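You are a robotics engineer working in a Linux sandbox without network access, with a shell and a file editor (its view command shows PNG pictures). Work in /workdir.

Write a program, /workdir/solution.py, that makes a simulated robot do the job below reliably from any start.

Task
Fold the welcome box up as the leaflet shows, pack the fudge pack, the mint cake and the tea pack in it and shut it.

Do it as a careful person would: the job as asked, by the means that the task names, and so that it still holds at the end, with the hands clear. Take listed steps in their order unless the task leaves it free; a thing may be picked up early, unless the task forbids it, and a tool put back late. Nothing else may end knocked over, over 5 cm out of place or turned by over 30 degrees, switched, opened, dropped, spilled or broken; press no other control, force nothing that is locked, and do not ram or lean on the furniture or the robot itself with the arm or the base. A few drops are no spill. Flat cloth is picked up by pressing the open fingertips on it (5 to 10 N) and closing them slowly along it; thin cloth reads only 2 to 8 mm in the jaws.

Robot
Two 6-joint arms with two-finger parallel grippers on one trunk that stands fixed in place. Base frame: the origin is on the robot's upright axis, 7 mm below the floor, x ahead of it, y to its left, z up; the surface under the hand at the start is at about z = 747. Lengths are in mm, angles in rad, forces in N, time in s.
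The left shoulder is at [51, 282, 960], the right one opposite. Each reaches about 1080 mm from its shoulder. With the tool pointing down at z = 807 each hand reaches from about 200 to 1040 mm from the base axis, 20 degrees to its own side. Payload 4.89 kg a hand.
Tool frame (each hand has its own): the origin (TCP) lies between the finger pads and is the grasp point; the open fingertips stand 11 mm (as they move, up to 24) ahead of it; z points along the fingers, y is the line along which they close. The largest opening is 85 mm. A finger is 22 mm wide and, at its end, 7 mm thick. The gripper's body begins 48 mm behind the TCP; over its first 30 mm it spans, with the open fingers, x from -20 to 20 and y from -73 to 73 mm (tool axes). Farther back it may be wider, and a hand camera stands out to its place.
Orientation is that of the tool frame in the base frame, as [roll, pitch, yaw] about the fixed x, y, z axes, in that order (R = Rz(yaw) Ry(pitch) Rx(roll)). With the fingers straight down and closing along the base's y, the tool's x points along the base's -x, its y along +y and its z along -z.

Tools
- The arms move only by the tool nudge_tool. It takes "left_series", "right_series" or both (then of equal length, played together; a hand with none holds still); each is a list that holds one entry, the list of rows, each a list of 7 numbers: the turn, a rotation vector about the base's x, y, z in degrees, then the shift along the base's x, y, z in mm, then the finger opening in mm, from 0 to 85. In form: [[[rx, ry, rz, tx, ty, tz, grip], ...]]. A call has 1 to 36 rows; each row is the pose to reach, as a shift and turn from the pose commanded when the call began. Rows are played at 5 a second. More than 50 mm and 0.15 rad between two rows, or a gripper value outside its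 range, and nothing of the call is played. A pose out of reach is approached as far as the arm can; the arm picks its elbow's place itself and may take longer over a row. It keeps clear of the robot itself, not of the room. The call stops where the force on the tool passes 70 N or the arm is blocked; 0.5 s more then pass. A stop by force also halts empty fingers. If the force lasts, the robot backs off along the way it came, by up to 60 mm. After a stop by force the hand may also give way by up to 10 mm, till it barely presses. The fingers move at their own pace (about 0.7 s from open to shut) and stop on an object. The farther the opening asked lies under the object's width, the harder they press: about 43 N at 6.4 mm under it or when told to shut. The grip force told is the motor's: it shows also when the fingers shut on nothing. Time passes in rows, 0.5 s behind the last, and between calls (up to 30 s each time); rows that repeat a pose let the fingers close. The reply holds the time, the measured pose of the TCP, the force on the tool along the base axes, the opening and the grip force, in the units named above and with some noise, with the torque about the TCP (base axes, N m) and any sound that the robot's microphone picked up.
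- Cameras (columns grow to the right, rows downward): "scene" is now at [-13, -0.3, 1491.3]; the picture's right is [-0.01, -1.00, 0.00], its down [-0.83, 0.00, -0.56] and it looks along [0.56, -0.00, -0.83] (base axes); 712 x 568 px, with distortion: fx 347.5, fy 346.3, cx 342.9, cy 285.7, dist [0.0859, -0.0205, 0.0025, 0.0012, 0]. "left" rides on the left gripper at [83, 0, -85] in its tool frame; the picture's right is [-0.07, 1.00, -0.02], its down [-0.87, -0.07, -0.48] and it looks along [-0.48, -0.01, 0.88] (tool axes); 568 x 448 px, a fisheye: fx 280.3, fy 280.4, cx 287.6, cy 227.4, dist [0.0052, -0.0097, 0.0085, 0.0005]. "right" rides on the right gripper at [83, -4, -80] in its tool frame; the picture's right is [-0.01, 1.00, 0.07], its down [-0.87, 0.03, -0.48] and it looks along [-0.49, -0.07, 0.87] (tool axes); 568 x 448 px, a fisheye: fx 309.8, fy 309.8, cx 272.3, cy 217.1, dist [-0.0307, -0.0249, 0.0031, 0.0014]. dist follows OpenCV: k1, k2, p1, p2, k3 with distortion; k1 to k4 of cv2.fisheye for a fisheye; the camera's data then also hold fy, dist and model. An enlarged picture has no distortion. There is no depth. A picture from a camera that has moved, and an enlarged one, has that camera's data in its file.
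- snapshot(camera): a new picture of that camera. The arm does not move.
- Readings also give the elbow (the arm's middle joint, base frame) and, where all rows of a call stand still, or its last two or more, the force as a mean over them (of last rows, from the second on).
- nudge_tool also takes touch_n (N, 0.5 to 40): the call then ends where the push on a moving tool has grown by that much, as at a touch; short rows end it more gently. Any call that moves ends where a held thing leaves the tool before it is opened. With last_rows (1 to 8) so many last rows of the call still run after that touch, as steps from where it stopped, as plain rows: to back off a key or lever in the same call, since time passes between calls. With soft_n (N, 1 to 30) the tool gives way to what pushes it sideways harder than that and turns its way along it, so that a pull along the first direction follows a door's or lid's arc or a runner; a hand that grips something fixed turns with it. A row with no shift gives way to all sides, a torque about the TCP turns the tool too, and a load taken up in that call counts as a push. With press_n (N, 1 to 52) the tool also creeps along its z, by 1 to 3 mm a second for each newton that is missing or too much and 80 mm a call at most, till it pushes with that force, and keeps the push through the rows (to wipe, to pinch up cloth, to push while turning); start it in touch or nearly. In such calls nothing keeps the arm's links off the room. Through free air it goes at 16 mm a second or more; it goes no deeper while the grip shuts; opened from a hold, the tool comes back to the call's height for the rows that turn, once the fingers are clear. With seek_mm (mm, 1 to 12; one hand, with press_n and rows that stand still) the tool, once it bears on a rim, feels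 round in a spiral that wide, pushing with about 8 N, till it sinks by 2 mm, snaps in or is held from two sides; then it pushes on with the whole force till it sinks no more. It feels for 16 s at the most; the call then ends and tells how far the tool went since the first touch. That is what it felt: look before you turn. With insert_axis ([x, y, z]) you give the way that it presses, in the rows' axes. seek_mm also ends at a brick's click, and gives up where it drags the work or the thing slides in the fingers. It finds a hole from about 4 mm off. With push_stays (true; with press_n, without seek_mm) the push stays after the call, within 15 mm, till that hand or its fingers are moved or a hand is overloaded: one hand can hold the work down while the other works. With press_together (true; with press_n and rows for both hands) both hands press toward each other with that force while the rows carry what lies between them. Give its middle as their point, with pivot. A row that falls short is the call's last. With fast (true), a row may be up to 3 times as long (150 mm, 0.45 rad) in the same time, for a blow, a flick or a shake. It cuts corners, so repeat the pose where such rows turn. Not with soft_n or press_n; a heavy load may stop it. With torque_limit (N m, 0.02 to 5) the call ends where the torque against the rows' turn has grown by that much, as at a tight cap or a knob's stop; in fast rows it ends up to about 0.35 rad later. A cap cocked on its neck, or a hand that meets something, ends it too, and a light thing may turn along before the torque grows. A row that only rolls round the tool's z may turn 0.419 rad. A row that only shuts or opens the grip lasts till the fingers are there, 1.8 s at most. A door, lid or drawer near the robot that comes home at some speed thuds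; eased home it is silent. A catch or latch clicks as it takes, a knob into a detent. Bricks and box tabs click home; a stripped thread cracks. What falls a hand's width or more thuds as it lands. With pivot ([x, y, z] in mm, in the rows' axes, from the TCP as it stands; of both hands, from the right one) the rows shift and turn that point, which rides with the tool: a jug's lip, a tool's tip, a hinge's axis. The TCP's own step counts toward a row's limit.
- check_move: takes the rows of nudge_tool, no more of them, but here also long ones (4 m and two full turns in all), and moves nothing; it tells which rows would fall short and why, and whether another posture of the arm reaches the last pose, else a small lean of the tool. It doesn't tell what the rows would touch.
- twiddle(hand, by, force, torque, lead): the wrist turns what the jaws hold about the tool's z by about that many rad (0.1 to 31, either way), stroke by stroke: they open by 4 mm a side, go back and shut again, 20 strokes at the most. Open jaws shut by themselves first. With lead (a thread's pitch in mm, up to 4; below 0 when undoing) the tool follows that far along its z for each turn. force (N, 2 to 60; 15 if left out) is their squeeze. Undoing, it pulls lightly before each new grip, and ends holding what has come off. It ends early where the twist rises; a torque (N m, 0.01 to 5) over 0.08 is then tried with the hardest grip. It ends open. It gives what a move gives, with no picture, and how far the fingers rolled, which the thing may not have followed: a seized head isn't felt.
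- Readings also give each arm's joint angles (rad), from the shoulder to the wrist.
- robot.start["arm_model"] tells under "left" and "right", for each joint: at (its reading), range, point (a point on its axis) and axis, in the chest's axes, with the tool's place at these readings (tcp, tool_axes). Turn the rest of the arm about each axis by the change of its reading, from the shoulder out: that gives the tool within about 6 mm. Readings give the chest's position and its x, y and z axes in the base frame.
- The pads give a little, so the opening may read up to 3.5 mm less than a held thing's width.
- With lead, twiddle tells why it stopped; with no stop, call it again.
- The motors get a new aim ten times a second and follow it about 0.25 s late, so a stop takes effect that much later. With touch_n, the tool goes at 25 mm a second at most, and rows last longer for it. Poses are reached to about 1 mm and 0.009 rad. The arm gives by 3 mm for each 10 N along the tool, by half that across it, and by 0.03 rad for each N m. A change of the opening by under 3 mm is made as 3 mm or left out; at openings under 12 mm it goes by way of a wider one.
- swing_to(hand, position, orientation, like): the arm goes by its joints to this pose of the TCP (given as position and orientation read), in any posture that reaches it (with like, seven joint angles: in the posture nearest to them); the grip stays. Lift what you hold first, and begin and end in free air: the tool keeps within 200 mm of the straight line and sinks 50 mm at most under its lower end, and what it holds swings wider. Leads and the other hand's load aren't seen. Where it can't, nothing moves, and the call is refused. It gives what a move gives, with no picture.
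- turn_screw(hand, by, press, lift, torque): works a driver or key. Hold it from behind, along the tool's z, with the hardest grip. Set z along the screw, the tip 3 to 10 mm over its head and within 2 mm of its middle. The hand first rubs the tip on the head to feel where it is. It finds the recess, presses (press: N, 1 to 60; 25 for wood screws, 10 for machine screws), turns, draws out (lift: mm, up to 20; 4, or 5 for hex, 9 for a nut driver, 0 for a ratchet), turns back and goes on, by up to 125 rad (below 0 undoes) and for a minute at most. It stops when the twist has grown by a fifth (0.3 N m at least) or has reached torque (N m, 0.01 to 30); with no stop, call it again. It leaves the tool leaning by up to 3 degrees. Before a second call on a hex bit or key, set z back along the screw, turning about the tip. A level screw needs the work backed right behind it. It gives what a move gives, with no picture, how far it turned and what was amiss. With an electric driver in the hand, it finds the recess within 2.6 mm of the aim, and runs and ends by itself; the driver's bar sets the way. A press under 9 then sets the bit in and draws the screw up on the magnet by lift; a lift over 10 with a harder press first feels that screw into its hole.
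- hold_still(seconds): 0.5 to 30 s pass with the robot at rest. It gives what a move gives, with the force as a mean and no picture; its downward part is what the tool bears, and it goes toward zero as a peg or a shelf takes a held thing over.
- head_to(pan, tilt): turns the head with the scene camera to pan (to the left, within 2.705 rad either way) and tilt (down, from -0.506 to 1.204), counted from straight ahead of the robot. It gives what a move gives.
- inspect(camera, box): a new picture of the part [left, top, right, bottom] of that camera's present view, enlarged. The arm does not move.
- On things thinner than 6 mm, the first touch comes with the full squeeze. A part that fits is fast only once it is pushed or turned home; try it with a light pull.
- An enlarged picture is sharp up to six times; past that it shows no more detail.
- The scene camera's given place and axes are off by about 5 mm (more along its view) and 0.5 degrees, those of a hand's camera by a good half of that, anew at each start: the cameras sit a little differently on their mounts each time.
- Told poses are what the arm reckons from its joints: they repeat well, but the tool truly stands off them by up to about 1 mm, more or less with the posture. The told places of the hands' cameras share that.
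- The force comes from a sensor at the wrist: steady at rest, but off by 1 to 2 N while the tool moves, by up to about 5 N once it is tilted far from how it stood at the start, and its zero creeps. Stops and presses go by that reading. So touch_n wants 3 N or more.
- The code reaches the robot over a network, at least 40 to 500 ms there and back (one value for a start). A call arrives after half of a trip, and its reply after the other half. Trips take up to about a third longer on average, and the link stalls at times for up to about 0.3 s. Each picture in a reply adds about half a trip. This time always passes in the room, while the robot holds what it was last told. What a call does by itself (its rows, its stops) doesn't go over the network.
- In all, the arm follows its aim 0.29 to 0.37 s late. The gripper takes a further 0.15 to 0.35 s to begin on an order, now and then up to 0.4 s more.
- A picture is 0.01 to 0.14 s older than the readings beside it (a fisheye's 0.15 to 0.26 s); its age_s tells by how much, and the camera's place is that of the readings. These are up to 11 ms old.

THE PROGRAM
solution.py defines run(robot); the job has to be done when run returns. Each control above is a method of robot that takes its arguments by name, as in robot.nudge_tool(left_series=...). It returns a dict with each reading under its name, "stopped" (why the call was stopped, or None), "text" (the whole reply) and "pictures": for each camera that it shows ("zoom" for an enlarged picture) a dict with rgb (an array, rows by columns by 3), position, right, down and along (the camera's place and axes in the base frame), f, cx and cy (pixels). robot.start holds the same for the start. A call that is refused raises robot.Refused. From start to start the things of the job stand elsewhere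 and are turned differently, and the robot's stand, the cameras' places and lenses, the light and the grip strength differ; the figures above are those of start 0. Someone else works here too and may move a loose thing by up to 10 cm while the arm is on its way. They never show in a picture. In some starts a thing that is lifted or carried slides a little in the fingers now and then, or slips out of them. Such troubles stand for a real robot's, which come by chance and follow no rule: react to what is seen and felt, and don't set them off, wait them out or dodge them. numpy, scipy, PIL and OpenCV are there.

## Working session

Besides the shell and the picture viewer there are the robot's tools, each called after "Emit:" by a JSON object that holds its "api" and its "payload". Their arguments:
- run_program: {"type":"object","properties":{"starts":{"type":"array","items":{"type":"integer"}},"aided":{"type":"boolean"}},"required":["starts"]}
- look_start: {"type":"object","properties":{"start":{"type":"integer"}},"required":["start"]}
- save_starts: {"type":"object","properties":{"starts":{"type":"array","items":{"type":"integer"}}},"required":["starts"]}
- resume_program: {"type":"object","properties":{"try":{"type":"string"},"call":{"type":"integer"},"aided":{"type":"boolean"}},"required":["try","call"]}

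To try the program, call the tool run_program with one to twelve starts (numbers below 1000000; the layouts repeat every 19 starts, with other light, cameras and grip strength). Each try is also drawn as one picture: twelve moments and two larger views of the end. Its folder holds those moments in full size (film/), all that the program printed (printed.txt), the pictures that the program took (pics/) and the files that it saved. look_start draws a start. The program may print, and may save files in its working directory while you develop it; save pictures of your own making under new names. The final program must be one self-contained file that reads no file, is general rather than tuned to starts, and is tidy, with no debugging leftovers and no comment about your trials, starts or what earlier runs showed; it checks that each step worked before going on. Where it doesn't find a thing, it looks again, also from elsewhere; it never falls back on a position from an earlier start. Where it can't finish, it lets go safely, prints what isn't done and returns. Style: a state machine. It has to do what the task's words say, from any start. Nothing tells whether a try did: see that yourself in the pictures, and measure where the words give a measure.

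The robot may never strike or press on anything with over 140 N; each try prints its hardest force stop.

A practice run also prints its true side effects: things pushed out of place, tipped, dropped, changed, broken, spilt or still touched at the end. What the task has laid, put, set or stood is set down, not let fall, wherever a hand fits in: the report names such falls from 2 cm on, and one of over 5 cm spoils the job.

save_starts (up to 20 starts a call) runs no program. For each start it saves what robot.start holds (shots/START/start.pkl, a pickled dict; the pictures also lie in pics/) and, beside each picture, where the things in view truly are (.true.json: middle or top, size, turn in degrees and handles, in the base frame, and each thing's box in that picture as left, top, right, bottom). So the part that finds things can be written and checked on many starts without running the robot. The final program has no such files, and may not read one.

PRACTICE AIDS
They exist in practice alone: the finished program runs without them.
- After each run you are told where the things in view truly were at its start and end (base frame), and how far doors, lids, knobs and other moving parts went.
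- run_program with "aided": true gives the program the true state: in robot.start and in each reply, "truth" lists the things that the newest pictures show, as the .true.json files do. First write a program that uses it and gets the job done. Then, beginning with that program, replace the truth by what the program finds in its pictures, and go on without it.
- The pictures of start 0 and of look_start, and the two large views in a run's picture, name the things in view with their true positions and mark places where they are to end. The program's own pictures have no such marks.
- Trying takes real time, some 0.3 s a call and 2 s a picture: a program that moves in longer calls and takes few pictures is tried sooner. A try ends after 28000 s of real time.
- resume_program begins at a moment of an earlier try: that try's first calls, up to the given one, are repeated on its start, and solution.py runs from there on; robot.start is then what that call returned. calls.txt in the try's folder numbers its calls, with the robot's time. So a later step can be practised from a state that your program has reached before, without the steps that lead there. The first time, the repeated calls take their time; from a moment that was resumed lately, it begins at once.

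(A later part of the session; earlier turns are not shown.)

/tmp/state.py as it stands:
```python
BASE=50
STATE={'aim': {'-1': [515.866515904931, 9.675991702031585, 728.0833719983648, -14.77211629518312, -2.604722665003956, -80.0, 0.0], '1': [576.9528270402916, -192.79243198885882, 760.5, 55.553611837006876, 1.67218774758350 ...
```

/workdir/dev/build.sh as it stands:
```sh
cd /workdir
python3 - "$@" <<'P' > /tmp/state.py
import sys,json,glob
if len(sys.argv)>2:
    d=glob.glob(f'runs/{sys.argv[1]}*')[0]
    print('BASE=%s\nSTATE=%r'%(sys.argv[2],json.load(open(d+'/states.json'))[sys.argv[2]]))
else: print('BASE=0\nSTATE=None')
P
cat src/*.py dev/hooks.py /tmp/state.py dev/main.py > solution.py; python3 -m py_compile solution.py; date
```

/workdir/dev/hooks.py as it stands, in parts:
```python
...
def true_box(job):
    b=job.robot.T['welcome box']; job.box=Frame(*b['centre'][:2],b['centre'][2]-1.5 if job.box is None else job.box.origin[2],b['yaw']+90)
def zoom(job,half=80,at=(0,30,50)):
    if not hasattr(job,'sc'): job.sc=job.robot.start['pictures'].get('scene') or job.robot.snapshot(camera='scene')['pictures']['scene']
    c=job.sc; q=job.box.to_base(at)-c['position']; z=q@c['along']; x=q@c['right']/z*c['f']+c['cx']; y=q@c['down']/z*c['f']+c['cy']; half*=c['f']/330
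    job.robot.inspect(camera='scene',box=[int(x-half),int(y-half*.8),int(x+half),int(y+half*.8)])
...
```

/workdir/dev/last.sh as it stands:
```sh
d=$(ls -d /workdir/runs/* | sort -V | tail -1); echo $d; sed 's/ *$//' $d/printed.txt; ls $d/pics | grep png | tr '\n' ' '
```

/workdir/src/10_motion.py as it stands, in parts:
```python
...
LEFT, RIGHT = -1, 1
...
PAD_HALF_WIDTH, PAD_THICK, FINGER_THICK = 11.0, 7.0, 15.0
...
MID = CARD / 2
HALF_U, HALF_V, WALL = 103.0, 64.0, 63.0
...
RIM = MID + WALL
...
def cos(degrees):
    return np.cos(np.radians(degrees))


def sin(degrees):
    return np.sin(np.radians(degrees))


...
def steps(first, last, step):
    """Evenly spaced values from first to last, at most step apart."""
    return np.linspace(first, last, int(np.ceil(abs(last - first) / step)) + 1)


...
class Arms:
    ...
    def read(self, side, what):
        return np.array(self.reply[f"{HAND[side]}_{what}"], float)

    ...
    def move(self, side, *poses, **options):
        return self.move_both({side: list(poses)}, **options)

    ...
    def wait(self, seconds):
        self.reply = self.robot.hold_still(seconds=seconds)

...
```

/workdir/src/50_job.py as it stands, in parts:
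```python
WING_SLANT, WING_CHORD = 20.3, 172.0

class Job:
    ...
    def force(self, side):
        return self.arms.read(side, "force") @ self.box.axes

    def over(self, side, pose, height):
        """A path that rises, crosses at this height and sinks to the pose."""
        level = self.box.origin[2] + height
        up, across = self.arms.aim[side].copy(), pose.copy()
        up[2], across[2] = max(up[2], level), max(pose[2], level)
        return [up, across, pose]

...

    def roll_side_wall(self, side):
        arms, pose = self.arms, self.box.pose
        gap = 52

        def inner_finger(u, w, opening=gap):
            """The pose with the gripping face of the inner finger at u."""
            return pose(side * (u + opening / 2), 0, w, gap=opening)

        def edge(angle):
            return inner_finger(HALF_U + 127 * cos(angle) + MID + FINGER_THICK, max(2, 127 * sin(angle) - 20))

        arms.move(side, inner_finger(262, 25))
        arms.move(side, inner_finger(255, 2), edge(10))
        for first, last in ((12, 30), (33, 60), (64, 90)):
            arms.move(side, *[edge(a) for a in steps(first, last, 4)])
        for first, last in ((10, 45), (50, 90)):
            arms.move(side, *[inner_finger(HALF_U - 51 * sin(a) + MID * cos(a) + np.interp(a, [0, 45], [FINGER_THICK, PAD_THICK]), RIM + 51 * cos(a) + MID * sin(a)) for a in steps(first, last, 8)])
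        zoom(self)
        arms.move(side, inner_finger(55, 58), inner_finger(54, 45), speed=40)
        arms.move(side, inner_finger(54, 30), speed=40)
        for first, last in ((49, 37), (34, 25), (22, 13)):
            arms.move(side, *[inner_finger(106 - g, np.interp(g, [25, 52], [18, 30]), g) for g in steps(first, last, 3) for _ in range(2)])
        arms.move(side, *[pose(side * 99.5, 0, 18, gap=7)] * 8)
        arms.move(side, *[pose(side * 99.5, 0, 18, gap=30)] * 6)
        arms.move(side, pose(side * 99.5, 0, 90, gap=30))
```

```bash
cd /workdir && python3 - <<'E'
p='src/50_job.py'; s=open(p).read()
a=s.index("    def roll_side_wall")
s=s[:a]+'''    def lift_side_wall(self, side):
        arms, pose = self.arms, self.box.pose

        def edge(angle, clear=0.0):
            u = HALF_U + SIDE_CHORD * cos(angle) + MID + PAD_HALF_WIDTH + clear
            return pose(side * u, 0, max(2, SIDE_CHORD * sin(angle) - np.interp(angle, [25, 70], [24, 14])), spin=side * 90)

        arms.move(side, edge(0, 8), edge(12), speed=50)
        for first, last in ((14, 30), (33, 50), (54, 72)):
            arms.move(side, *[edge(a) for a in steps(first, last, 3)])
        arms.move(side, edge(55), edge(40), edge(30, 10))

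'''+s[a:]
s=s.replace('''        arms.move(side, inner_finger(262, 25))
        arms.move(side, inner_finger(255, 2), edge(10))
        for first, last in ((12, 30), (33, 60), (64, 90)):
''','''        arms.move(side, inner_finger(245, 35))
        for first, last in ((25, 60), (64, 90)):
''')
s=s.replace("WING_SLANT, WING_CHORD = 20.3, 172.0","WING_SLANT, WING_CHORD, SIDE_CHORD = 20.3, 172.0, 123.5")
open(p,'w').write(s)
E
cat > dev/main.py <<'E'
def main(j):
    A=j.arms; P=j.box.pose
    true_box(j); j.lift_side_wall(RIGHT); j.roll_side_wall(RIGHT); zoom(j)
E
sh dev/build.sh 024 58
```

```text
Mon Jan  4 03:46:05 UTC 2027
```

Emit:
{"api": "resume_program", "payload": {"try": "024_start4", "call": 58, "aided": true}}

```text
start 4: the program ran to its end; ended at 182 s after 21 calls; force stops 0; side effects: welcome box is still touched; welcome box right inner is still touched; picture: runs/025_start4/film.png
truly, at the start (base frame, mm): welcome box middle [524.0, -20.0, 732.0], turned -80.0 degrees; fudge pack middle [486.0, 320.0, 741.0], turned -117.0 degrees; welcome box inside top [528.0, -19.0, 733.0], turned -80.0 degrees; mint cake middle [655.0, -340.0, 738.0], turned -30.0 degrees; tea pack middle [831.0, -216.0, 742.0], turned -159.0 degrees; welcome box left back ear middle [596.0, 123.0, 732.0], turned to 0.0 degrees (shut 90.0, open 0.0); welcome box left inner wall middle [490.0, 181.0, 732.0], turned to 0.0 degrees (shut 90.0, open 0.0); welcome box left wall top middle [496.0, 148.0, 732.0], turned to 0.0 degrees (shut 90.0, open 0.0); welcome box left outer wall middle [502.0, 113.0, 732.0], turned to 0.0 degrees (shut 90.0, open 0.0); welcome box left lid wing middle [693.0, 126.0, 732.0], turned to 0.0 degrees (shut 90.0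, open 0.0); welcome box right inner wall middle [558.0, -221.0, 732.0], turned to 0.0 degrees (shut 90.0, open 0.0); welcome box right wall top middle [553.0, -187.0, 732.0], turned to 0.0 degrees (shut 90.0, open 0.0); welcome box back wall middle [619.0, -4.0, 732.0], turned to -0.0 degrees (shut 90.0, open 0.0); welcome box left front ear middle [410.0, 91.0, 732.0], turned to -0.0 degrees (shut 90.0, open 0.0); welcome box lid middle [711.0, 12.0, 732.0], turned to 0.0 degrees (shut 90.0, open 0.0); welcome box right outer wall middle [547.0, -153.0, 732.0], turned to 0.0 degrees (shut 90.0, open 0.0)
truly, at the end (base frame, mm): welcome box middle [528.0, -22.0, 732.0], turned -80.0 degrees; fudge pack middle [486.0, 320.0, 741.0], turned -117.0 degrees; welcome box inside top [532.0, -21.0, 733.0], turned -80.0 degrees; mint cake middle [655.0, -340.0, 738.0], turned -30.0 degrees; tea pack middle [831.0, -216.0, 742.0], turned -159.0 degrees; welcome box right inner wall middle [549.0, -143.0, 808.0], turned to 68.7 degrees (shut 90.0, open 0.0); welcome box right lid wing middle [615.0, -124.0, 857.0], turned to 1.2 degrees (shut 90.0, open 0.0); welcome box front wall middle [460.0, -34.0, 763.0], turned to 79.9 degrees (shut 90.0, open 0.0); welcome box right wall top middle [552.0, -164.0, 784.0], turned to 18.0 degrees (shut 90.0, open 0.0); welcome box back wall middle [597.0, -10.0, 763.0], turned to 79.9 degrees (shut 90.0, open 0.0); welcome box right front ear middle [505.0, -128.0, 767.0], turned to 88.6 degrees (shut 90.0, open 0.0); welcome box right back ear middle [586.0, -115.0, 767.0], turned to 87.5 degrees (shut 90.0, open 0.0); welcome box right outer wall middle [549.0, -143.0, 757.0], turned to 51.1 degrees (shut 90.0, open 0.0); welcome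 box left outer wall middle [506.0, 111.0, 732.0], turned to 0.0 degrees (shut 90.0, open 0.0); welcome box left front ear middle [438.0, 93.0, 762.0], turned to -1.0 degrees (shut 90.0, open 0.0); welcome box left back ear middle [576.0, 117.0, 762.0], turned to -1.1 degrees (shut 90.0, open 0.0)
truly, parts that move: welcome box left back ear turns from 90 (shut) to 0 (open) degrees: 0 at the start, -1.1 to 0 on the way, -1.1 at the end; welcome box left inner wall turns from 90 (shut) to 0 (open) degrees: 0 at the start, 0 to 0 on the way, 0 at the end; welcome box left wall top turns from 90 (shut) to 0 (open) degrees: 0 at the start, 0 to 0.4 on the way, 0.4 at the end; welcome box left outer wall turns from 90 (shut) to 0 (open) degrees: 0 at the start, 0 to 0 on the way, 0 at the end; welcome box left lid wing turns from 90 (shut) to 0 (open) degrees: 0 at the start, 0 to 0 on the way, 0 at the end; welcome box right inner wall turns from 90 (shut) to 0 (open) degrees: 0 at the start, 0 to 113.3 on the way, 68.7 at the end; welcome box right wall top turns from 90 (shut) to 0 (open) degrees: 0 at the start, 0 to 39.5 on the way, 18 at the end; welcome box back wall turns from 90 (shut) to 0 (open) degrees: -0 at the start, -0 to 79.9 on the way, 79.9 at the end
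```

```bash
cd /workdir && sh dev/last.sh
```

```text
/workdir/runs/025_start4
59 142s lift_side_wall r(238,-1,3.1) F(9,-2,3) Rinner=27
60 145s lift_side_wall r(222,-1,38.9) F(1,0,-0) RBe=87 Rinner=37 Router=9 Rtop=6
61 147s lift_side_wall r(195,-1,75.8) F(1,1,-0) Rinner=47 Router=20 Rtop=10 Rwing=1
62 149s lift_side_wall r(153,-1,104.0) F(1,0,0) Rinner=48 Router=44
63 150s lift_side_wall r(232,-1,39.3) F(-1,1,1) Rinner=26 Router=18 Rtop=1
64 153s roll_side_wall r(271,-1,35.1) F(-1,0,0)
65 156s roll_side_wall r(208,-1,90.1) F(1,0,0) Rinner=38 Router=38 Rtop=6
66 158s roll_side_wall r(145,-1,107.5) F(1,-1,0) Rinner=43 Router=66 Rtop=8
67 160s roll_side_wall r(100,-1,102.4) F(0,0,2) Rinner=48 Router=85 Rtop=10
68 162s roll_side_wall r(85,-1,66.8) F(-1,1,3) RBe=91 RFe=91 Rinner=84 Router=90 Rtop=13
69 0s roll_side_wall snap  taken
70 0s roll_side_wall insp
71 164s roll_side_wall r(79,-0,48.2) F(-2,-0,8) g53.1/2 Rinner=108 Rtop=8
72 167s roll_side_wall r(78,-1,41.6) F(-2,-4,26) g57.3/18 B=73 F=73 RBe=90 RFe=90 Rinner=108 Rtop=13
73 170s roll_side_wall r(83,-0,40.8) F(-7,-10,41) g43.5/29 B=74 F=74 Rinner=109 Router=90 Rtop=18
74 172s roll_side_wall r(85,-1,36.8) F(-20,-8,41) g41.1/29 B=76 F=76 Rinner=110 Rtop=22
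75 176s roll_side_wall r(90,0,32.6) F(-25,-4,30) g37.2/29 @528,-21,732,10,t0 B=77 F=77 Rinner=112 Rtop=28
76 178s roll_side_wall r(91,0,28.9) F(-21,-2,22) g33.6/31 B=78 F=78 Rinner=113 Rtop=33
77 181s roll_side_wall r(94,0,22.5) F(-14,1,10) g32.1/7 B=80 F=80 Rtop=40
78 182s roll_side_wall r(99,-1,89.6) F(-0,0,0) @528,-22,732,10,t0 RBe=88 RFe=89 Rinner=69 Router=51 Rtop=18
79 0s _run_module_as_main insp

099_scene.png 100_zoom.png 111_zoom.png 
```

```bash
cd /workdir && ls runs/025_start4/film && python3 -c "
from PIL import Image
import glob
a=Image.open('runs/025_start4/pics/100_zoom.png'); b=Image.open('runs/025_start4/pics/111_zoom.png'); print(a.size, Image.open(glob.glob('runs/025_start4/film/*')[0]).size)
c=Image.new('RGB',(a.width*2,a.height)); c.paste(a,(0,0)); c.paste(b,(a.width,0)); c.save('/tmp/v.png')"
```

```text
00_122s.png
01_129s.png
02_137s.png
03_137s.png
04_145s.png
05_153s.png
06_162s.png
07_163s.png
08_172s.png
09_172s.png
10_182s.png
11_182s.png
(712, 571) (640, 400)
```

View /tmp/v.png

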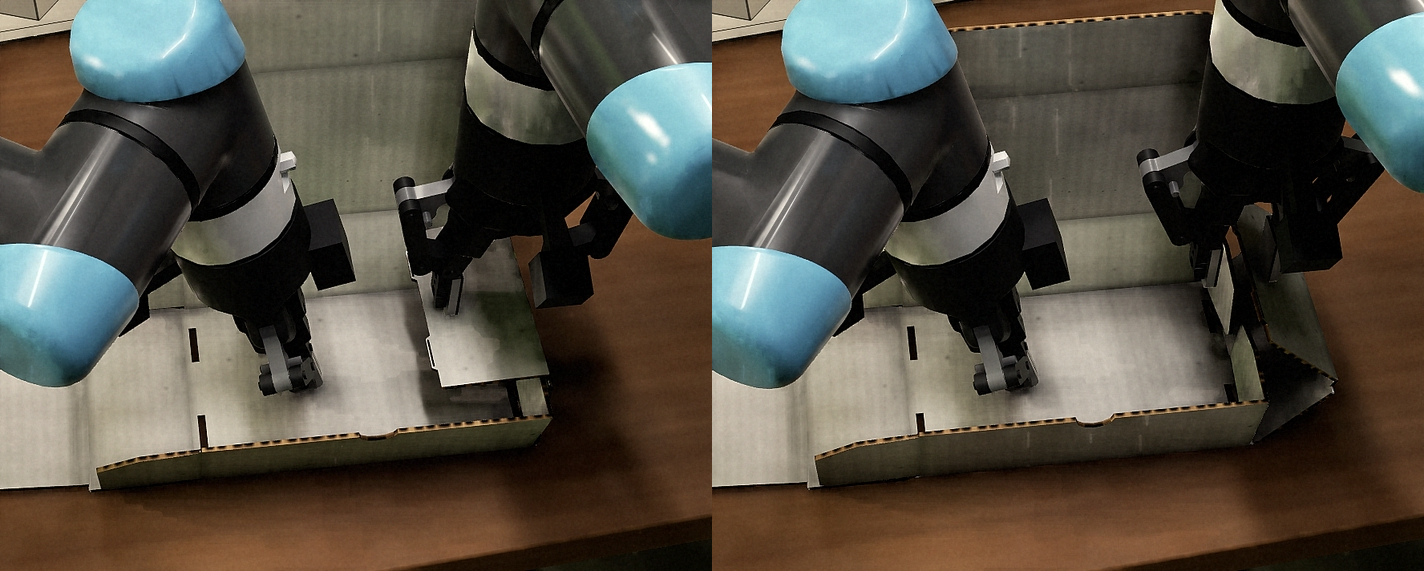

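```bash
cd /workdir
python3 - <<'E'
p='src/50_job.py'; s=open(p).read()
a=s.index("        for first, last in ((10, 45), (50, 90)):")
b=s.index("        arms.move(side, inner_finger(54, 30), speed=40)")
s=s[:a]+'''        for first, last in ((15, 20), (25, 55), (60, 100)):
            arms.move(side, *[inner_finger(HALF_U - 20 * sin(a) + MID * cos(a) + PAD_THICK, RIM + 20 * cos(a) + MID * sin(a)) for a in steps(first, last, 8)], speed=60)
        arms.move(side, inner_finger(72, 59), speed=40)
        arms.move(side, inner_finger(55, 54), speed=40)
        arms.move(side, inner_finger(54, 42), speed=40)
'''+s[b:]
open(p,'w').write(s)
E
cat > dev/main.py <<'E'
def main(j):
    A=j.arms; P=j.box.pose
    j.roll_side_wall(RIGHT); zoom(j)
E
sh dev/build.sh 025 63
```

```text
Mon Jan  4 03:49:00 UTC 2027
```

Emit:
{"api": "resume_program", "payload": {"try": "025_start4", "call": 63, "aided": true}}

```text
start 4: the program ran to its end; ended at 196 s after 16 calls; force stops 0; side effects: welcome box is still touched; welcome box right inner is still touched; picture: runs/026_start4/film.png
truly, at the start (base frame, mm): welcome box middle [524.0, -20.0, 732.0], turned -80.0 degrees; fudge pack middle [486.0, 320.0, 741.0], turned -117.0 degrees; welcome box inside top [528.0, -19.0, 733.0], turned -80.0 degrees; mint cake middle [655.0, -340.0, 738.0], turned -30.0 degrees; tea pack middle [831.0, -216.0, 742.0], turned -159.0 degrees; welcome box left back ear middle [596.0, 123.0, 732.0], turned to 0.0 degrees (shut 90.0, open 0.0); welcome box left inner wall middle [490.0, 181.0, 732.0], turned to 0.0 degrees (shut 90.0, open 0.0); welcome box left wall top middle [496.0, 148.0, 732.0], turned to 0.0 degrees (shut 90.0, open 0.0); welcome box left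 outer wall middle [502.0, 113.0, 732.0], turned to 0.0 degrees (shut 90.0, open 0.0); welcome box left lid wing middle [693.0, 126.0, 732.0], turned to 0.0 degrees (shut 90.0, open 0.0); welcome box right inner wall middle [558.0, -221.0, 732.0], turned to 0.0 degrees (shut 90.0, open 0.0); welcome box right wall top middle [553.0, -187.0, 732.0], turned to 0.0 degrees (shut 90.0, open 0.0); welcome box back wall middle [619.0, -4.0, 732.0], turned to -0.0 degrees (shut 90.0, open 0.0); welcome box left front ear middle [410.0, 91.0, 732.0], turned to -0.0 degrees (shut 90.0, open 0.0); welcome box lid middle [711.0, 12.0, 732.0], turned to 0.0 degrees (shut 90.0, open 0.0); welcome box right outer wall middle [547.0, -153.0, 732.0], turned to 0.0 degrees (shut 90.0, open 0.0)
truly, at the end (base frame, mm): welcome box middle [527.0, -19.0, 732.0], turned -80.0 degrees; fudge pack middle [486.0, 320.0, 741.0], turned -117.0 degrees; welcome box inside top [531.0, -18.0, 733.0], turned -80.0 degrees; mint cake middle [655.0, -340.0, 738.0], turned -30.0 degrees; tea pack middle [831.0, -216.0, 742.0], turned -159.0 degrees; welcome box right inner wall middle [543.0, -113.0, 814.0], turned to 74.8 degrees (shut 90.0, open 0.0); welcome box right wall top middle [548.0, -139.0, 796.0], turned to 2.6 degrees (shut 90.0, open 0.0); welcome box right lid wing middle [613.0, -121.0, 857.0], turned to 1.2 degrees (shut 90.0, open 0.0); welcome box front wall middle [456.0, -31.0, 762.0], turned to 75.5 degrees (shut 90.0, open 0.0); welcome box back wall middle [596.0, -7.0, 763.0], turned to 80.3 degrees (shut 90.0, open 0.0); welcome box right outer wall middle [546.0, -129.0, 762.0], turned to 73.6 degrees (shut 90.0, open 0.0); welcome box right front ear middle [501.0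, -125.0, 768.0], turned to 88.6 degrees (shut 90.0, open 0.0); welcome box right back ear middle [584.0, -111.0, 767.0], turned to 87.5 degrees (shut 90.0, open 0.0); welcome box left outer wall middle [504.0, 114.0, 732.0], turned to 0.0 degrees (shut 90.0, open 0.0); welcome box left front ear middle [435.0, 96.0, 761.0], turned to -1.0 degrees (shut 90.0, open 0.0); welcome box left back ear middle [574.0, 120.0, 762.0], turned to -1.1 degrees (shut 90.0, open 0.0)
truly, parts that move: welcome box left back ear turns from 90 (shut) to 0 (open) degrees: 0 at the start, -1.1 to 0 on the way, -1.1 at the end; welcome box left inner wall turns from 90 (shut) to 0 (open) degrees: 0 at the start, 0 to 0 on the way, 0 at the end; welcome box left wall top turns from 90 (shut) to 0 (open) degrees: 0 at the start, 0 to 0.4 on the way, 0.4 at the end; welcome box left outer wall turns from 90 (shut) to 0 (open) degrees: 0 at the start, 0 to 0 on the way, 0 at the end; welcome box left lid wing turns from 90 (shut) to 0 (open) degrees: 0 at the start, 0 to 0 on the way, 0 at the end; welcome box right inner wall turns from 90 (shut) to 0 (open) degrees: 0 at the start, 0 to 109.3 on the way, 74.8 at the end; welcome box right wall top turns from 90 (shut) to 0 (open) degrees: 0 at the start, 0 to 13.2 on the way, 2.6 at the end; welcome box back wall turns from 90 (shut) to 0 (open) degrees: -0 at the start, -0 to 80.3 on the way, 80.3 at the end
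```

```bash
cd /workdir && sh dev/last.sh
```

```text
/workdir/runs/026_start4
64 153s roll_side_wall r(271,-1,34.7) F(-1,0,0) RFe=89
65 156s roll_side_wall r(209,-1,90.1) F(1,0,-0) Rinner=38 Router=37 Rtop=6 Rwing=1
66 158s roll_side_wall r(145,-1,107.1) F(1,0,1) Rinner=44 Router=65 Rtop=9
67 160s roll_side_wall r(131,-1,84.3) F(1,0,3) Rinner=74 Router=64 Rtop=13
68 162s roll_side_wall r(121,-1,78.0) F(1,1,3) Rinner=83 Router=69
69 164s roll_side_wall r(114,-1,68.4) F(-6,-3,14) g54.3/6 RBe=82 RFe=83 Rinner=94 Router=68 Rtop=11
70 166s roll_side_wall r(97,-1,61.5) F(-0,2,5) g54.3/2 RBe=95 RFe=84 Router=75 Rtop=10
71 168s roll_side_wall r(81,-1,56.2) F(1,-0,5) B=78 RBe=123 RFe=90 Router=90 Rtop=8
72 169s roll_side_wall r(81,-0,47.0) F(1,1,11) g56.1/8 B=79 RBe=125 RFe=93 Rinner=98 Router=91 Rtop=4
73 171s roll_side_wall r(81,0,34.9) F(4,2,10) g56.7/8 B=80 RBe=126 RFe=99 Router=93
74 174s roll_side_wall r(89,-0,29.6) F(6,1,12) g45.6/10 RBe=104 RFe=98 Rinner=101 Rtop=5
75 176s roll_side_wall r(92,-0,26.6) F(-3,-2,17) g44.1/10 RBe=89 RFe=89 Rinner=109 Router=89 Rtop=4
76 179s roll_side_wall r(94,-0,26.8) F(-16,1,15) g44.4/11 @527,-19,732,10,t0 Rinner=106 Rtop=7
77 186s roll_side_wall r(95,-0,27.0) F(-12,0,17) g44.1/10 F=74 RFe=89 Router=87
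78 194s roll_side_wall r(97,0,27.6) F(-8,-0,19) g42.0/11 F=76 Rinner=109 Rtop=6
79 195s roll_side_wall r(100,-1,90.1) F(-0,0,1) RBe=88 Rinner=75 Router=73 Rtop=3 stopped in row 2 (right hand): the held thing left the tool; the commanded pose is now the measured one
Traceback (most recent call last):
  File "solution.py", line 404, in run
    main(job)
    ~~~~^^^^^
  File "solution.py", line 413, in main
    j.roll_side_wall(RIGHT); zoom(j)
    ~~~~~~~~~~~~~~~~^^^^^^^
  File "solution.py", line 350, in roll_side_wall
    arms.move(side, pose(side * 99.5, 0, 90, gap=30))
    ~~~~~~~~~^^^^^^^^^^^^^^^^^^^^^^^^^^^^^^^^^^^^^^^^
  File "solution.py", line 106, in move
    return self.move_both({side: list(poses)}, **options)
           ~~~~~~~~~~~~~~^^^^^^^^^^^^^^^^^^^^^^^^^^^^^^^^
  File "solution.py", line 126, in move_both
    raise StepFailed(stopped)
<run_path>.StepFailed: stopped in row 2 (right hand): the held thing left the tool; the commanded pose is now the measured one

ls: cannot access '/workdir/runs/026_start4/pics': No such file or directory
```

```bash
cd /workdir && python3 - <<'E'
p='src/50_job.py'; s=open(p).read()
a=s.index("    def roll_side_wall")
s=s[:a]+'''    def roll_side_wall(self, side):
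        arms, pose = self.arms, self.box.pose

        def inner_finger(u, w, lean=15.0, gap=30.0):
            """The pose with the tip of the inner finger's gripping face at u, w."""
            return pose(side * (u + gap / 2 * cos(lean)), 0, w - gap / 2 * sin(lean), lean=side * lean, gap=gap)

        arms.move(side, inner_finger(245, 35, 0))
        arms.move(side, *[inner_finger(HALF_U + 127 * cos(a) + MID + FINGER_THICK, 127 * sin(a) - 25, 0) for a in steps(25, 60, 6)])
        arms.move(side, inner_finger(160, 55), inner_finger(140, 52), inner_finger(114, 55), speed=80)
        arms.move(side, inner_finger(111, 72), speed=40)
        arms.move(side, inner_finger(104, 72), speed=20)
        arms.move(side, inner_finger(98, 70), speed=20)
        arms.move(side, inner_finger(94, 66), inner_finger(93, 63), speed=20)
        arms.move(side, inner_finger(84, 59), inner_finger(77, 54), speed=30)
        arms.move(side, inner_finger(76, 40, 5), speed=30)
        arms.move(side, inner_finger(76, 20, 0), speed=30)
        for first, last in ((27, 21), (18, 12)):
            arms.move(side, *[inner_finger(105.5 - g, 20, 0, g) for g in steps(first, last, 3) for _ in range(2)])
        arms.move(side, pose(side * 99.5, 0, 20, gap=7))
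        arms.move(side, pose(side * 99.5, 0, 20, gap=30))
        arms.move(side, pose(side * 99.5, 0, 90, gap=30))
'''
open(p,'w').write(s)
E
sh dev/build.sh 025 63
```

```text
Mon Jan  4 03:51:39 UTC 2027
```

Emit:
{"api": "resume_program", "payload": {"try": "025_start4", "call": 63, "aided": true}}

```text
start 4: the program ran to its end; ended at 160 s after 4 calls; force stops 0; side effects: welcome box is still touched; welcome box right inner is still touched; picture: runs/027_start4/film.png
truly, at the start (base frame, mm): welcome box middle [524.0, -20.0, 732.0], turned -80.0 degrees; fudge pack middle [486.0, 320.0, 741.0], turned -117.0 degrees; welcome box inside top [528.0, -19.0, 733.0], turned -80.0 degrees; mint cake middle [655.0, -340.0, 738.0], turned -30.0 degrees; tea pack middle [831.0, -216.0, 742.0], turned -159.0 degrees; welcome box left back ear middle [596.0, 123.0, 732.0], turned to 0.0 degrees (shut 90.0, open 0.0); welcome box left inner wall middle [490.0, 181.0, 732.0], turned to 0.0 degrees (shut 90.0, open 0.0); welcome box left wall top middle [496.0, 148.0, 732.0], turned to 0.0 degrees (shut 90.0, open 0.0); welcome box left outer wall middle [502.0, 113.0, 732.0], turned to 0.0 degrees (shut 90.0, open 0.0); welcome box left lid wing middle [693.0, 126.0, 732.0], turned to 0.0 degrees (shut 90.0, open 0.0); welcome box right inner wall middle [558.0, -221.0, 732.0], turned to 0.0 degrees (shut 90.0, open 0.0); welcome box right wall top middle [553.0, -187.0, 732.0], turned to 0.0 degrees (shut 90.0, open 0.0); welcome box back wall middle [619.0, -4.0, 732.0], turned to -0.0 degrees (shut 90.0, open 0.0); welcome box left front ear middle [410.0, 91.0, 732.0], turned to -0.0 degrees (shut 90.0, open 0.0); welcome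 box lid middle [711.0, 12.0, 732.0], turned to 0.0 degrees (shut 90.0, open 0.0); welcome box right outer wall middle [547.0, -153.0, 732.0], turned to 0.0 degrees (shut 90.0, open 0.0)
truly, at the end (base frame, mm): welcome box middle [526.0, -8.0, 732.0], turned -81.0 degrees; fudge pack middle [486.0, 320.0, 741.0], turned -117.0 degrees; welcome box inside top [529.0, -7.0, 733.0], turned -81.0 degrees; mint cake middle [655.0, -340.0, 738.0], turned -30.0 degrees; tea pack middle [831.0, -216.0, 742.0], turned -159.0 degrees; welcome box right inner wall middle [544.0, -120.0, 814.0], turned to 71.6 degrees (shut 90.0, open 0.0); welcome box right wall top middle [548.0, -142.0, 790.0], turned to 5.8 degrees (shut 90.0, open 0.0); welcome box right outer wall middle [545.0, -125.0, 760.0], turned to 60.2 degrees (shut 90.0, open 0.0); welcome box front wall middle [453.0, -20.0, 762.0], turned to 72.6 degrees (shut 90.0, open 0.0); welcome box right back ear middle [587.0, -100.0, 769.0], turned to 87.3 degrees (shut 90.0, open 0.0); welcome box right front ear middle [497.0, -114.0, 769.0], turned to 88.9 degrees (shut 90.0, open 0.0); welcome box back wall middle [598.0, 4.0, 762.0], turned to 72.4 degrees (shut 90.0, open 0.0); welcome box right lid wing middle [628.0, -108.0, 856.0], turned to 1.2 degrees (shut 90.0, open 0.0); welcome box left outer wall middle [503.0, 125.0, 732.0], turned to 0.1 degrees (shut 90.0, open 0.0); welcome box left front ear middle [432.0, 107.0, 761.0], turned to -1.0 degrees (shut 90.0, open 0.0); welcome box left back ear middle [577.0, 131.0, 761.0], turned to -1.1 degrees (shut 90.0, open 0.0)
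truly, parts that move: welcome box left back ear turns from 90 (shut) to 0 (open) degrees: 0 at the start, -1.1 to 0 on the way, -1.1 at the end; welcome box left inner wall turns from 90 (shut) to 0 (open) degrees: 0 at the start, 0 to 0 on the way, 0 at the end; welcome box left wall top turns from 90 (shut) to 0 (open) degrees: 0 at the start, 0 to 0.4 on the way, 0.4 at the end; welcome box left outer wall turns from 90 (shut) to 0 (open) degrees: 0 at the start, 0 to 0.1 on the way, 0.1 at the end; welcome box left lid wing turns from 90 (shut) to 0 (open) degrees: 0 at the start, 0 to 0 on the way, 0 at the end; welcome box right inner wall turns from 90 (shut) to 0 (open) degrees: 0 at the start, 0 to 93 on the way, 71.6 at the end; welcome box right wall top turns from 90 (shut) to 0 (open) degrees: 0 at the start, 0 to 11.4 on the way, 5.8 at the end; welcome box back wall turns from 90 (shut) to 0 (open) degrees: -0 at the start, -0 to 72.4 on the way, 72.4 at the end
```

```bash
cd /workdir && sh dev/last.sh
```

```text
/workdir/runs/027_start4
64 153s roll_side_wall r(260,-1,35.3) F(-1,0,-0) RFe=89
65 156s roll_side_wall r(198,-1,85.0) F(1,0,-1) Rinner=37 Router=38 Rtop=6 Rwing=1
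66 158s roll_side_wall r(130,-0,53.3) F(5,-0,5) g32.1/4 Rinner=93 Router=54 Rtop=11
67 160s roll_side_wall r(126,-0,68.0) F(1,-0,1) @526,-8,732,9,t0 Rinner=71 Router=60 Rtop=6 stopped in row 3 (right hand): the held thing left the tool; the commanded pose is now the measured one
Traceback (most recent call last):
  File "solution.py", line 401, in run
    main(job)
    ~~~~^^^^^
  File "solution.py", line 410, in main
    j.roll_side_wall(RIGHT); zoom(j)
    ~~~~~~~~~~~~~~~~^^^^^^^
  File "solution.py", line 336, in roll_side_wall
    arms.move(side, inner_finger(111, 72), speed=40)
    ~~~~~~~~~^^^^^^^^^^^^^^^^^^^^^^^^^^^^^^^^^^^^^^^
  File "solution.py", line 106, in move
    return self.move_both({side: list(poses)}, **options)
           ~~~~~~~~~~~~~~^^^^^^^^^^^^^^^^^^^^^^^^^^^^^^^^
  File "solution.py", line 126, in move_both
    raise StepFailed(stopped)
<run_path>.StepFailed: stopped in row 3 (right hand): the held thing left the tool; the commanded pose is now the measured one

ls: cannot access '/workdir/runs/027_start4/pics': No such file or directory
```

```bash
cd /workdir
python3 - <<'E'
p='src/50_job.py'; s=open(p).read()
a=s.index("    def roll_side_wall")
s=s[:a]+'''    def roll_side_wall(self, side):
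        arms, pose = self.arms, self.box.pose

        def corner(u, w, lean=0.0, inset=0.0):
            """The pose with the inner corner of the fingertips, or a spot inset from it, at u, w."""
            arm = PAD_HALF_WIDTH - inset
            return pose(side * (u + arm * cos(lean)), 0, w - arm * sin(lean), lean=side * lean, spin=side * 90)

        def behind_wall(angle):
            return corner(HALF_U + 57 * cos(angle) + MID * sin(angle), MID + 57 * sin(angle), np.interp(angle, [55, 90], [32, 0]))

        arms.move(side, corner(225, 30, 32))
        arms.move(side, behind_wall(30), speed=80)
        for first, last in ((35, 60), (65, 89)):
            arms.move(side, *[behind_wall(a) for a in steps(first, last, 5)])
        arms.move(side, corner(105.5, 74), speed=40)
        arms.move(side, corner(97, 74), speed=15)
        arms.move(side, corner(91, 72), speed=15)
        arms.move(side, corner(88, 66), speed=15)
        arms.move(side, corner(89, 60), speed=15)
        arms.move(side, corner(103, 58, 20, 14), speed=15)

        def on_inner_wall(angle):
            u = 96 - 46 * cos(angle) - MID * sin(angle) - PAD_HALF_WIDTH * cos(25)
            return pose(side * u, 0, RIM - 46 * sin(angle) + MID * cos(angle) - PAD_HALF_WIDTH * sin(25), lean=-side * 25, spin=-side * 90)

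        arms.move(-side, pose(-side * 10, 0, 70, lean=-side * 25, spin=-side * 90), on_inner_wall(-20))
        for first, last in ((-10, 35), (40, 60), (63, 78), (80, 90), (91, 96)):
            arms.move(-side, *[on_inner_wall(a) for a in steps(first, last, 5)])
        arms.move(-side, on_inner_wall(70))
        arms.move(side, corner(103, 90, 20, 14), speed=50)
'''
s=s.replace('''        for first, last in ((14, 30), (33, 50), (54, 72)):
            arms.move(side, *[edge(a) for a in steps(first, last, 3)])
        arms.move(side, edge(55), edge(40), edge(30, 10))''','''        arms.move(side, *[edge(a) for a in steps(14, 92, 3)])
        arms.move(side, edge(75), edge(55), edge(40), edge(30, 10))''')
open(p,'w').write(s)
E
cat > dev/main.py <<'E'
def main(j):
    A=j.arms; P=j.box.pose
    true_box(j); j.lift_side_wall(RIGHT); j.roll_side_wall(RIGHT); zoom(j)
E
sh dev/build.sh 024 58
```

```text
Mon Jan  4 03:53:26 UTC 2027
```

Emit:
{"api": "resume_program", "payload": {"try": "024_start4", "call": 58, "aided": true}}

```text
start 4: the program ran to its end; ended at 179 s after 23 calls; force stops 0; side effects: welcome box right side is still touched; welcome box right inner is still touched; picture: runs/028_start4/film.png
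truly, at the start (base frame, mm): welcome box middle [524.0, -20.0, 732.0], turned -80.0 degrees; fudge pack middle [486.0, 320.0, 741.0], turned -117.0 degrees; welcome box inside top [528.0, -19.0, 733.0], turned -80.0 degrees; mint cake middle [655.0, -340.0, 738.0], turned -30.0 degrees; tea pack middle [831.0, -216.0, 742.0], turned -159.0 degrees; welcome box left back ear middle [596.0, 123.0, 732.0], turned to 0.0 degrees (shut 90.0, open 0.0); welcome box left inner wall middle [490.0, 181.0, 732.0], turned to 0.0 degrees (shut 90.0, open 0.0); welcome box left wall top middle [496.0, 148.0, 732.0], turned to 0.0 degrees (shut 90.0, open 0.0); welcome box left outer wall middle [502.0, 113.0, 732.0], turned to 0.0 degrees (shut 90.0, open 0.0); welcome box left lid wing middle [693.0, 126.0, 732.0], turned to 0.0 degrees (shut 90.0, open 0.0); welcome box right inner wall middle [558.0, -221.0, 732.0], turned to 0.0 degrees (shut 90.0, open 0.0); welcome box right wall top middle [553.0, -187.0, 732.0], turned to 0.0 degrees (shut 90.0, open 0.0); welcome box back wall middle [619.0, -4.0, 732.0], turned to -0.0 degrees (shut 90.0, open 0.0); welcome box left front ear middle [410.0, 91.0, 732.0], turned to -0.0 degrees (shut 90.0, open 0.0); welcome box lid middle [711.0, 12.0, 732.0], turned to 0.0 degrees (shut 90.0, open 0.0); welcome box right outer wall middle [547.0, -153.0, 732.0], turned to 0.0 degrees (shut 90.0, open 0.0)
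truly, at the end (base frame, mm): welcome box middle [524.0, 10.0, 732.0], turned -82.0 degrees; fudge pack middle [486.0, 320.0, 741.0], turned -117.0 degrees; welcome box inside top [528.0, 10.0, 733.0], turned -82.0 degrees; mint cake middle [655.0, -340.0, 738.0], turned -30.0 degrees; tea pack middle [831.0, -216.0, 742.0], turned -159.0 degrees; welcome box right inner wall middle [540.0, -104.0, 831.0], turned to 22.5 degrees (shut 90.0, open 0.0); welcome box right outer wall middle [540.0, -100.0, 763.0], turned to 76.4 degrees (shut 90.0, open 0.0); welcome box right wall top middle [541.0, -108.0, 797.0], turned to 0.3 degrees (shut 90.0, open 0.0); welcome box right back ear middle [589.0, -83.0, 772.0], turned to 87.4 degrees (shut 90.0, open 0.0); welcome box right front ear middle [488.0, -97.0, 771.0], turned to 89.1 degrees (shut 90.0, open 0.0); welcome box right lid wing middle [642.0, -91.0, 851.0], turned to 1.2 degrees (shut 90.0, open 0.0); welcome box back wall middle [602.0, 20.0, 760.0], turned to 63.7 degrees (shut 90.0, open 0.0); welcome box front wall middle [448.0, -1.0, 760.0], turned to 65.6 degrees (shut 90.0, open 0.0); welcome box lid middle [627.0, 24.0, 850.0], turned to 15.9 degrees (shut 90.0, open 0.0); welcome box tuck flap middle [643.0, 26.0, 939.0], turned to -0.0 degrees (shut 90.0, open 0.0); welcome box left outer wall middle [506.0, 143.0, 732.0], turned to 0.0 degrees (shut 90.0, open 0.0)
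truly, parts that move: welcome box left back ear turns from 90 (shut) to 0 (open) degrees: 0 at the start, -1.1 to 0 on the way, -1.1 at the end; welcome box left inner wall turns from 90 (shut) to 0 (open) degrees: 0 at the start, 0 to 0 on the way, 0 at the end; welcome box left wall top turns from 90 (shut) to 0 (open) degrees: 0 at the start, 0 to 0.4 on the way, 0.4 at the end; welcome box left outer wall turns from 90 (shut) to 0 (open) degrees: 0 at the start, 0 to 0 on the way, 0 at the end; welcome box left lid wing turns from 90 (shut) to 0 (open) degrees: 0 at the start, 0 to 0 on the way, 0 at the end; welcome box right inner wall turns from 90 (shut) to 0 (open) degrees: 0 at the start, 0 to 49.6 on the way, 22.5 at the end; welcome box right wall top turns from 90 (shut) to 0 (open) degrees: 0 at the start, -2.2 to 10.9 on the way, 0.3 at the end; welcome box back wall turns from 90 (shut) to 0 (open) degrees: -0 at the start, -0 to 72.4 on the way, 63.7 at the end
```

```bash
cd /workdir && sh dev/last.sh
```

```text
/workdir/runs/028_start4
59 142s lift_side_wall r(238,-1,3.4) F(8,-2,4) Rinner=27
60 149s lift_side_wall r(111,-1,109.9) F(1,-0,2) RBe=87 Rinner=50 Router=66 Rtop=11 Rwing=1
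61 150s lift_side_wall r(232,-1,39.0) F(-1,1,1) Rinner=26 Router=29 Rtop=1
62 152s roll_side_wall r(234,-1,24.3) F(-0,1,-1)
63 154s roll_side_wall r(162,-0,24.0) F(1,1,-1) Rinner=27 Router=37
64 156s roll_side_wall r(143,-0,46.1) F(1,1,-3) Rinner=26 Router=60
65 158s roll_side_wall r(116,-1,58.9) F(1,1,-1) RBe=90 Router=90
66 159s roll_side_wall r(116,-1,73.8) F(0,0,-0) Router=88
67 160s roll_side_wall r(108,-1,74.5) F(2,0,0) RBe=103 RFe=103 Router=94
68 162s roll_side_wall r(102,-1,73.4) F(4,-0,4) B=71 F=72 RBe=123 RFe=123 Router=98 Rtop=6
69 163s roll_side_wall r(99,-0,69.3) F(2,-1,8) B=69 F=70 RBe=140 RFe=141 Router=103 Rtop=4
70 164s roll_side_wall r(98,-0,68.4) F(-2,-3,21) B=67 F=68 Router=104 Rtop=2
71 166s roll_side_wall r(99,-0,65.6) F(-2,-2,15) B=66 F=67 RBe=130 RFe=131 Router=102 Rtop=1
72 167s roll_side_wall l(44,0,76.8) F(-1,0,2) RBe=128 RFe=130
73 170s roll_side_wall l(48,-0,34.6) F(-0,-0,2) B=64 RBe=127
74 172s roll_side_wall l(62,-0,20.2) F(-1,0,2)
75 173s roll_side_wall l(75,-0,15.1) F(-1,0,2)
76 175s roll_side_wall l(85,-0,13.9) F(-1,1,1) Rinner=20 Rtop=-1
77 176s roll_side_wall l(88,0,13.2) F(-4,1,2) B=64 F=66 RFe=131 Rinner=18 Rtop=-2
78 177s roll_side_wall l(69,-0,16.8) F(-1,1,2) RBe=126 RFe=129 Rinner=20
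79 178s roll_side_wall r(100,-0,90.5) F(1,-0,-1) @524,10,732,8,t0 RBe=88 RFe=89 Rinner=22 Router=76 Rtop=0
80 0s _run_module_as_main snap  taken
81 0s _run_module_as_main insp

112_scene.png 113_zoom.png 
```

```bash
cd /workdir
python3 - <<'E'
p='src/50_job.py'; s=open(p).read()
a=s.index("        arms.move(side, corner(105.5, 74), speed=40)")
b=s.index("        def on_inner_wall")
s=s[:a]+'''        arms.move(side, corner(105, 78), speed=40)
        arms.move(side, corner(96, 74), corner(92, 72), speed=15)
        for w in (67, 62, 57, 52):
            arms.move(side, corner(np.interp(w, [52, 67], [88, 91]), w), speed=15)
        arms.move(side, corner(103, 56, 20, 14), speed=15)

'''+s[b:]
s=s.replace('''        arms.move(side, edge(75), edge(55), edge(40), edge(30, 10))''','''        over = [pose(side * (u + PAD_HALF_WIDTH), 0, w, spin=side * 90) for u, w in ((86, 103), (75, 90), (69, 79), (67.5, 70))]
        arms.move(side, *over, speed=60)
        arms.wait(3)
        arms.move(side, *over[::-1], edge(90), edge(75), edge(55), edge(40), edge(30, 10))''')
open(p,'w').write(s)
E
sh dev/build.sh 024 58
```

```text
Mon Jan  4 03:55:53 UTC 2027
```

Emit:
{"api": "resume_program", "payload": {"try": "024_start4", "call": 58, "aided": true}}

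```text
start 4: the program ran to its end; ended at 182 s after 20 calls; force stops 1, the hardest at 82 N; side effects: welcome box right roll is still touched; welcome box right inner is still touched; picture: runs/029_start4/film.png
truly, at the start (base frame, mm): welcome box middle [524.0, -20.0, 732.0], turned -80.0 degrees; fudge pack middle [486.0, 320.0, 741.0], turned -117.0 degrees; welcome box inside top [528.0, -19.0, 733.0], turned -80.0 degrees; mint cake middle [655.0, -340.0, 738.0], turned -30.0 degrees; tea pack middle [831.0, -216.0, 742.0], turned -159.0 degrees; welcome box left back ear middle [596.0, 123.0, 732.0], turned to 0.0 degrees (shut 90.0, open 0.0); welcome box left inner wall middle [490.0, 181.0, 732.0], turned to 0.0 degrees (shut 90.0, open 0.0); welcome box left wall top middle [496.0, 148.0, 732.0], turned to 0.0 degrees (shut 90.0, open 0.0); welcome box left outer wall middle [502.0, 113.0, 732.0], turned to 0.0 degrees (shut 90.0, open 0.0); welcome box left lid wing middle [693.0, 126.0, 732.0], turned to 0.0 degrees (shut 90.0, open 0.0); welcome box right inner wall middle [558.0, -221.0, 732.0], turned to 0.0 degrees (shut 90.0, open 0.0); welcome box right wall top middle [553.0, -187.0, 732.0], turned to 0.0 degrees (shut 90.0, open 0.0); welcome box back wall middle [619.0, -4.0, 732.0], turned to -0.0 degrees (shut 90.0, open 0.0); welcome box left front ear middle [410.0, 91.0, 732.0], turned to -0.0 degrees (shut 90.0, open 0.0); welcome box lid middle [711.0, 12.0, 732.0], turned to 0.0 degrees (shut 90.0, open 0.0); welcome box right outer wall middle [547.0, -153.0, 732.0], turned to 0.0 degrees (shut 90.0, open 0.0)
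truly, at the end (base frame, mm): welcome box middle [532.0, -23.0, 732.0], turned -81.0 degrees; fudge pack middle [486.0, 320.0, 741.0], turned -117.0 degrees; welcome box inside top [536.0, -22.0, 733.0], turned -81.0 degrees; mint cake middle [655.0, -340.0, 738.0], turned -30.0 degrees; tea pack middle [831.0, -216.0, 742.0], turned -159.0 degrees; welcome box right wall top middle [548.0, -123.0, 798.0], turned to 20.0 degrees (shut 90.0, open 0.0); welcome box right inner wall middle [544.0, -96.0, 785.0], turned to 102.0 degrees (shut 90.0, open 0.0); welcome box right outer wall middle [548.0, -125.0, 764.0], turned to 90.0 degrees (shut 90.0, open 0.0); welcome box right front ear middle [504.0, -128.0, 769.0], turned to 90.9 degrees (shut 90.0, open 0.0); welcome box right back ear middle [592.0, -114.0, 769.0], turned to 90.9 degrees (shut 90.0, open 0.0); welcome box back wall middle [603.0, -11.0, 762.0], turned to 74.1 degrees (shut 90.0, open 0.0); welcome box right lid wing middle [630.0, -124.0, 856.0], turned to 1.2 degrees (shut 90.0, open 0.0); welcome box front wall middle [460.0, -34.0, 762.0], turned to 74.2 degrees (shut 90.0, open 0.0); welcome box lid middle [612.0, -10.0, 855.0], turned to 16.0 degrees (shut 90.0, open 0.0); welcome box tuck flap middle [611.0, -10.0, 945.0], turned to -0.0 degrees (shut 90.0, open 0.0); welcome box left outer wall middle [510.0, 111.0, 732.0], turned to 0.0 degrees (shut 90.0, open 0.0)
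truly, parts that move: welcome box left back ear turns from 90 (shut) to 0 (open) degrees: 0 at the start, -1.1 to 0 on the way, -1.1 at the end; welcome box left inner wall turns from 90 (shut) to 0 (open) degrees: 0 at the start, 0 to 0 on the way, 0 at the end; welcome box left wall top turns from 90 (shut) to 0 (open) degrees: 0 at the start, 0 to 0.4 on the way, 0.4 at the end; welcome box left outer wall turns from 90 (shut) to 0 (open) degrees: 0 at the start, 0 to 0 on the way, 0 at the end; welcome box left lid wing turns from 90 (shut) to 0 (open) degrees: 0 at the start, 0 to 0 on the way, 0 at the end; welcome box right inner wall turns from 90 (shut) to 0 (open) degrees: 0 at the start, 0 to 104.6 on the way, 102 at the end; welcome box right wall top turns from 90 (shut) to 0 (open) degrees: 0 at the start, 0 to 29.8 on the way, 20 at the end; welcome box back wall turns from 90 (shut) to 0 (open) degrees: -0 at the start, -0 to 74.1 on the way, 74.1 at the end
```

```bash
cd /workdir && sh dev/last.sh
```

```text
/workdir/runs/029_start4
59 142s lift_side_wall r(238,-1,3.1) F(9,-2,3) Rinner=27
60 149s lift_side_wall r(111,-1,109.9) F(1,1,2) RBe=87 Rinner=49 Router=66 Rtop=10 Rwing=1
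61 151s lift_side_wall r(78,-1,71.0) F(-0,1,3) Rinner=92 Router=75 Rtop=13
62 154s lift_side_wall hold Rinner=93 Rtop=12
63 157s lift_side_wall r(232,-1,38.8) F(-1,-0,1) Rinner=52 Router=40 Rtop=1
64 159s roll_side_wall r(234,-1,24.6) F(-1,0,-1)
65 161s roll_side_wall r(163,-1,24.5) F(0,-0,-2)
66 163s roll_side_wall r(142,-0,46.3) F(1,1,-2) Router=61
67 164s roll_side_wall r(117,-0,58.8) F(1,0,-0) RBe=89 Router=89
68 166s roll_side_wall r(116,-1,77.8) F(0,0,-0) RBe=88 Router=84
69 168s roll_side_wall r(102,-1,74.6) F(1,-0,5) RBe=96 RFe=96 Rinner=69 Router=92 Rtop=6
70 169s roll_side_wall r(101,-1,72.1) F(0,-1,11) RFe=97 Rinner=79 Rtop=8
71 170s roll_side_wall r(99,-1,71.7) F(-1,-5,22) RBe=102 RFe=102 Router=94 Rtop=10
72 171s roll_side_wall r(97,-1,71.0) F(-3,-9,33) RBe=105 RFe=106 Router=95 Rtop=14
73 173s roll_side_wall r(96,-1,70.4) F(-4,-9,44) RBe=107 RFe=107 Rinner=75 Rtop=24
74 174s roll_side_wall r(99,-1,69.9) F(-2,-7,30) RBe=97 RFe=97 Rinner=61 Router=92 Rtop=30
75 176s roll_side_wall l(43,0,75.9) F(-2,0,1)
76 179s roll_side_wall l(46,1,42.7) F(-8,-5,23) RBe=94 RFe=94 Rinner=96 Rtop=22
77 181s roll_side_wall l(53,2,39.4) F(-34,-8,47) @529,-20,732,9,t0 B=74 F=74 RBe=89 RFe=89 Rinner=105 Router=89 Rtop=19
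78 182s roll_side_wall l(54,4,40.4) F(-3,-2,10) @532,-23,732,9,t0 RBe=91 RFe=91 Rinner=102 Rtop=20 stops so far: 1, the hardest at 82 N stopped in row 4 (left hand): the force on the tool passed its limit at 82 N (the readings are from after the stop); the commanded pose is now the measured one
Traceback (most recent call last):
  File "solution.py", line 411, in run
    main(job)
    ~~~~^^^^^
  File "solution.py", line 420, in main
    true_box(j); j.lift_side_wall(RIGHT); j.roll_side_wall(RIGHT); zoom(j)
                                          ~~~~~~~~~~~~~~~~^^^^^^^
  File "solution.py", line 355, in roll_side_wall
    arms.move(-side, *[on_inner_wall(a) for a in steps(first, last, 5)])
    ~~~~~~~~~^^^^^^^^^^^^^^^^^^^^^^^^^^^^^^^^^^^^^^^^^^^^^^^^^^^^^^^^^^^
  File "solution.py", line 106, in move
    return self.move_both({side: list(poses)}, **options)
           ~~~~~~~~~~~~~~^^^^^^^^^^^^^^^^^^^^^^^^^^^^^^^^
  File "solution.py", line 126, in move_both
    raise StepFailed(stopped)
<run_path>.StepFailed: stopped in row 4 (left hand): the force on the tool passed its limit at 82 N (the readings are from after the stop); the commanded pose is now the measured one

ls: cannot access '/workdir/runs/029_start4/pics': No such file or directory
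```

```bash
cd /workdir
cat > dev/main.py <<'E'
def main(j):
    A=j.arms; P=j.box.pose
    def at(angle,reach=48): return P(10, HALF_V + PAD_HALF_WIDTH + reach * cos(angle) + MID * sin(angle), MID + reach * sin(angle) - MID * cos(angle) + 2, pitch=-12)
    for a in (146,151,156,161,166):
        A.move(RIGHT,at(a))
        if np.linalg.norm(j.force(RIGHT))>30: break
    A.wait(6)
    A.move(RIGHT, P(0, 60, 52, pitch=-20), P(0, 120, 60, pitch=-20), P(0, 150, 90),speed=40)
    A.wait(5); zoom(j)
E
sh dev/build.sh 022 33
```

```text
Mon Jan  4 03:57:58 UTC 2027
```

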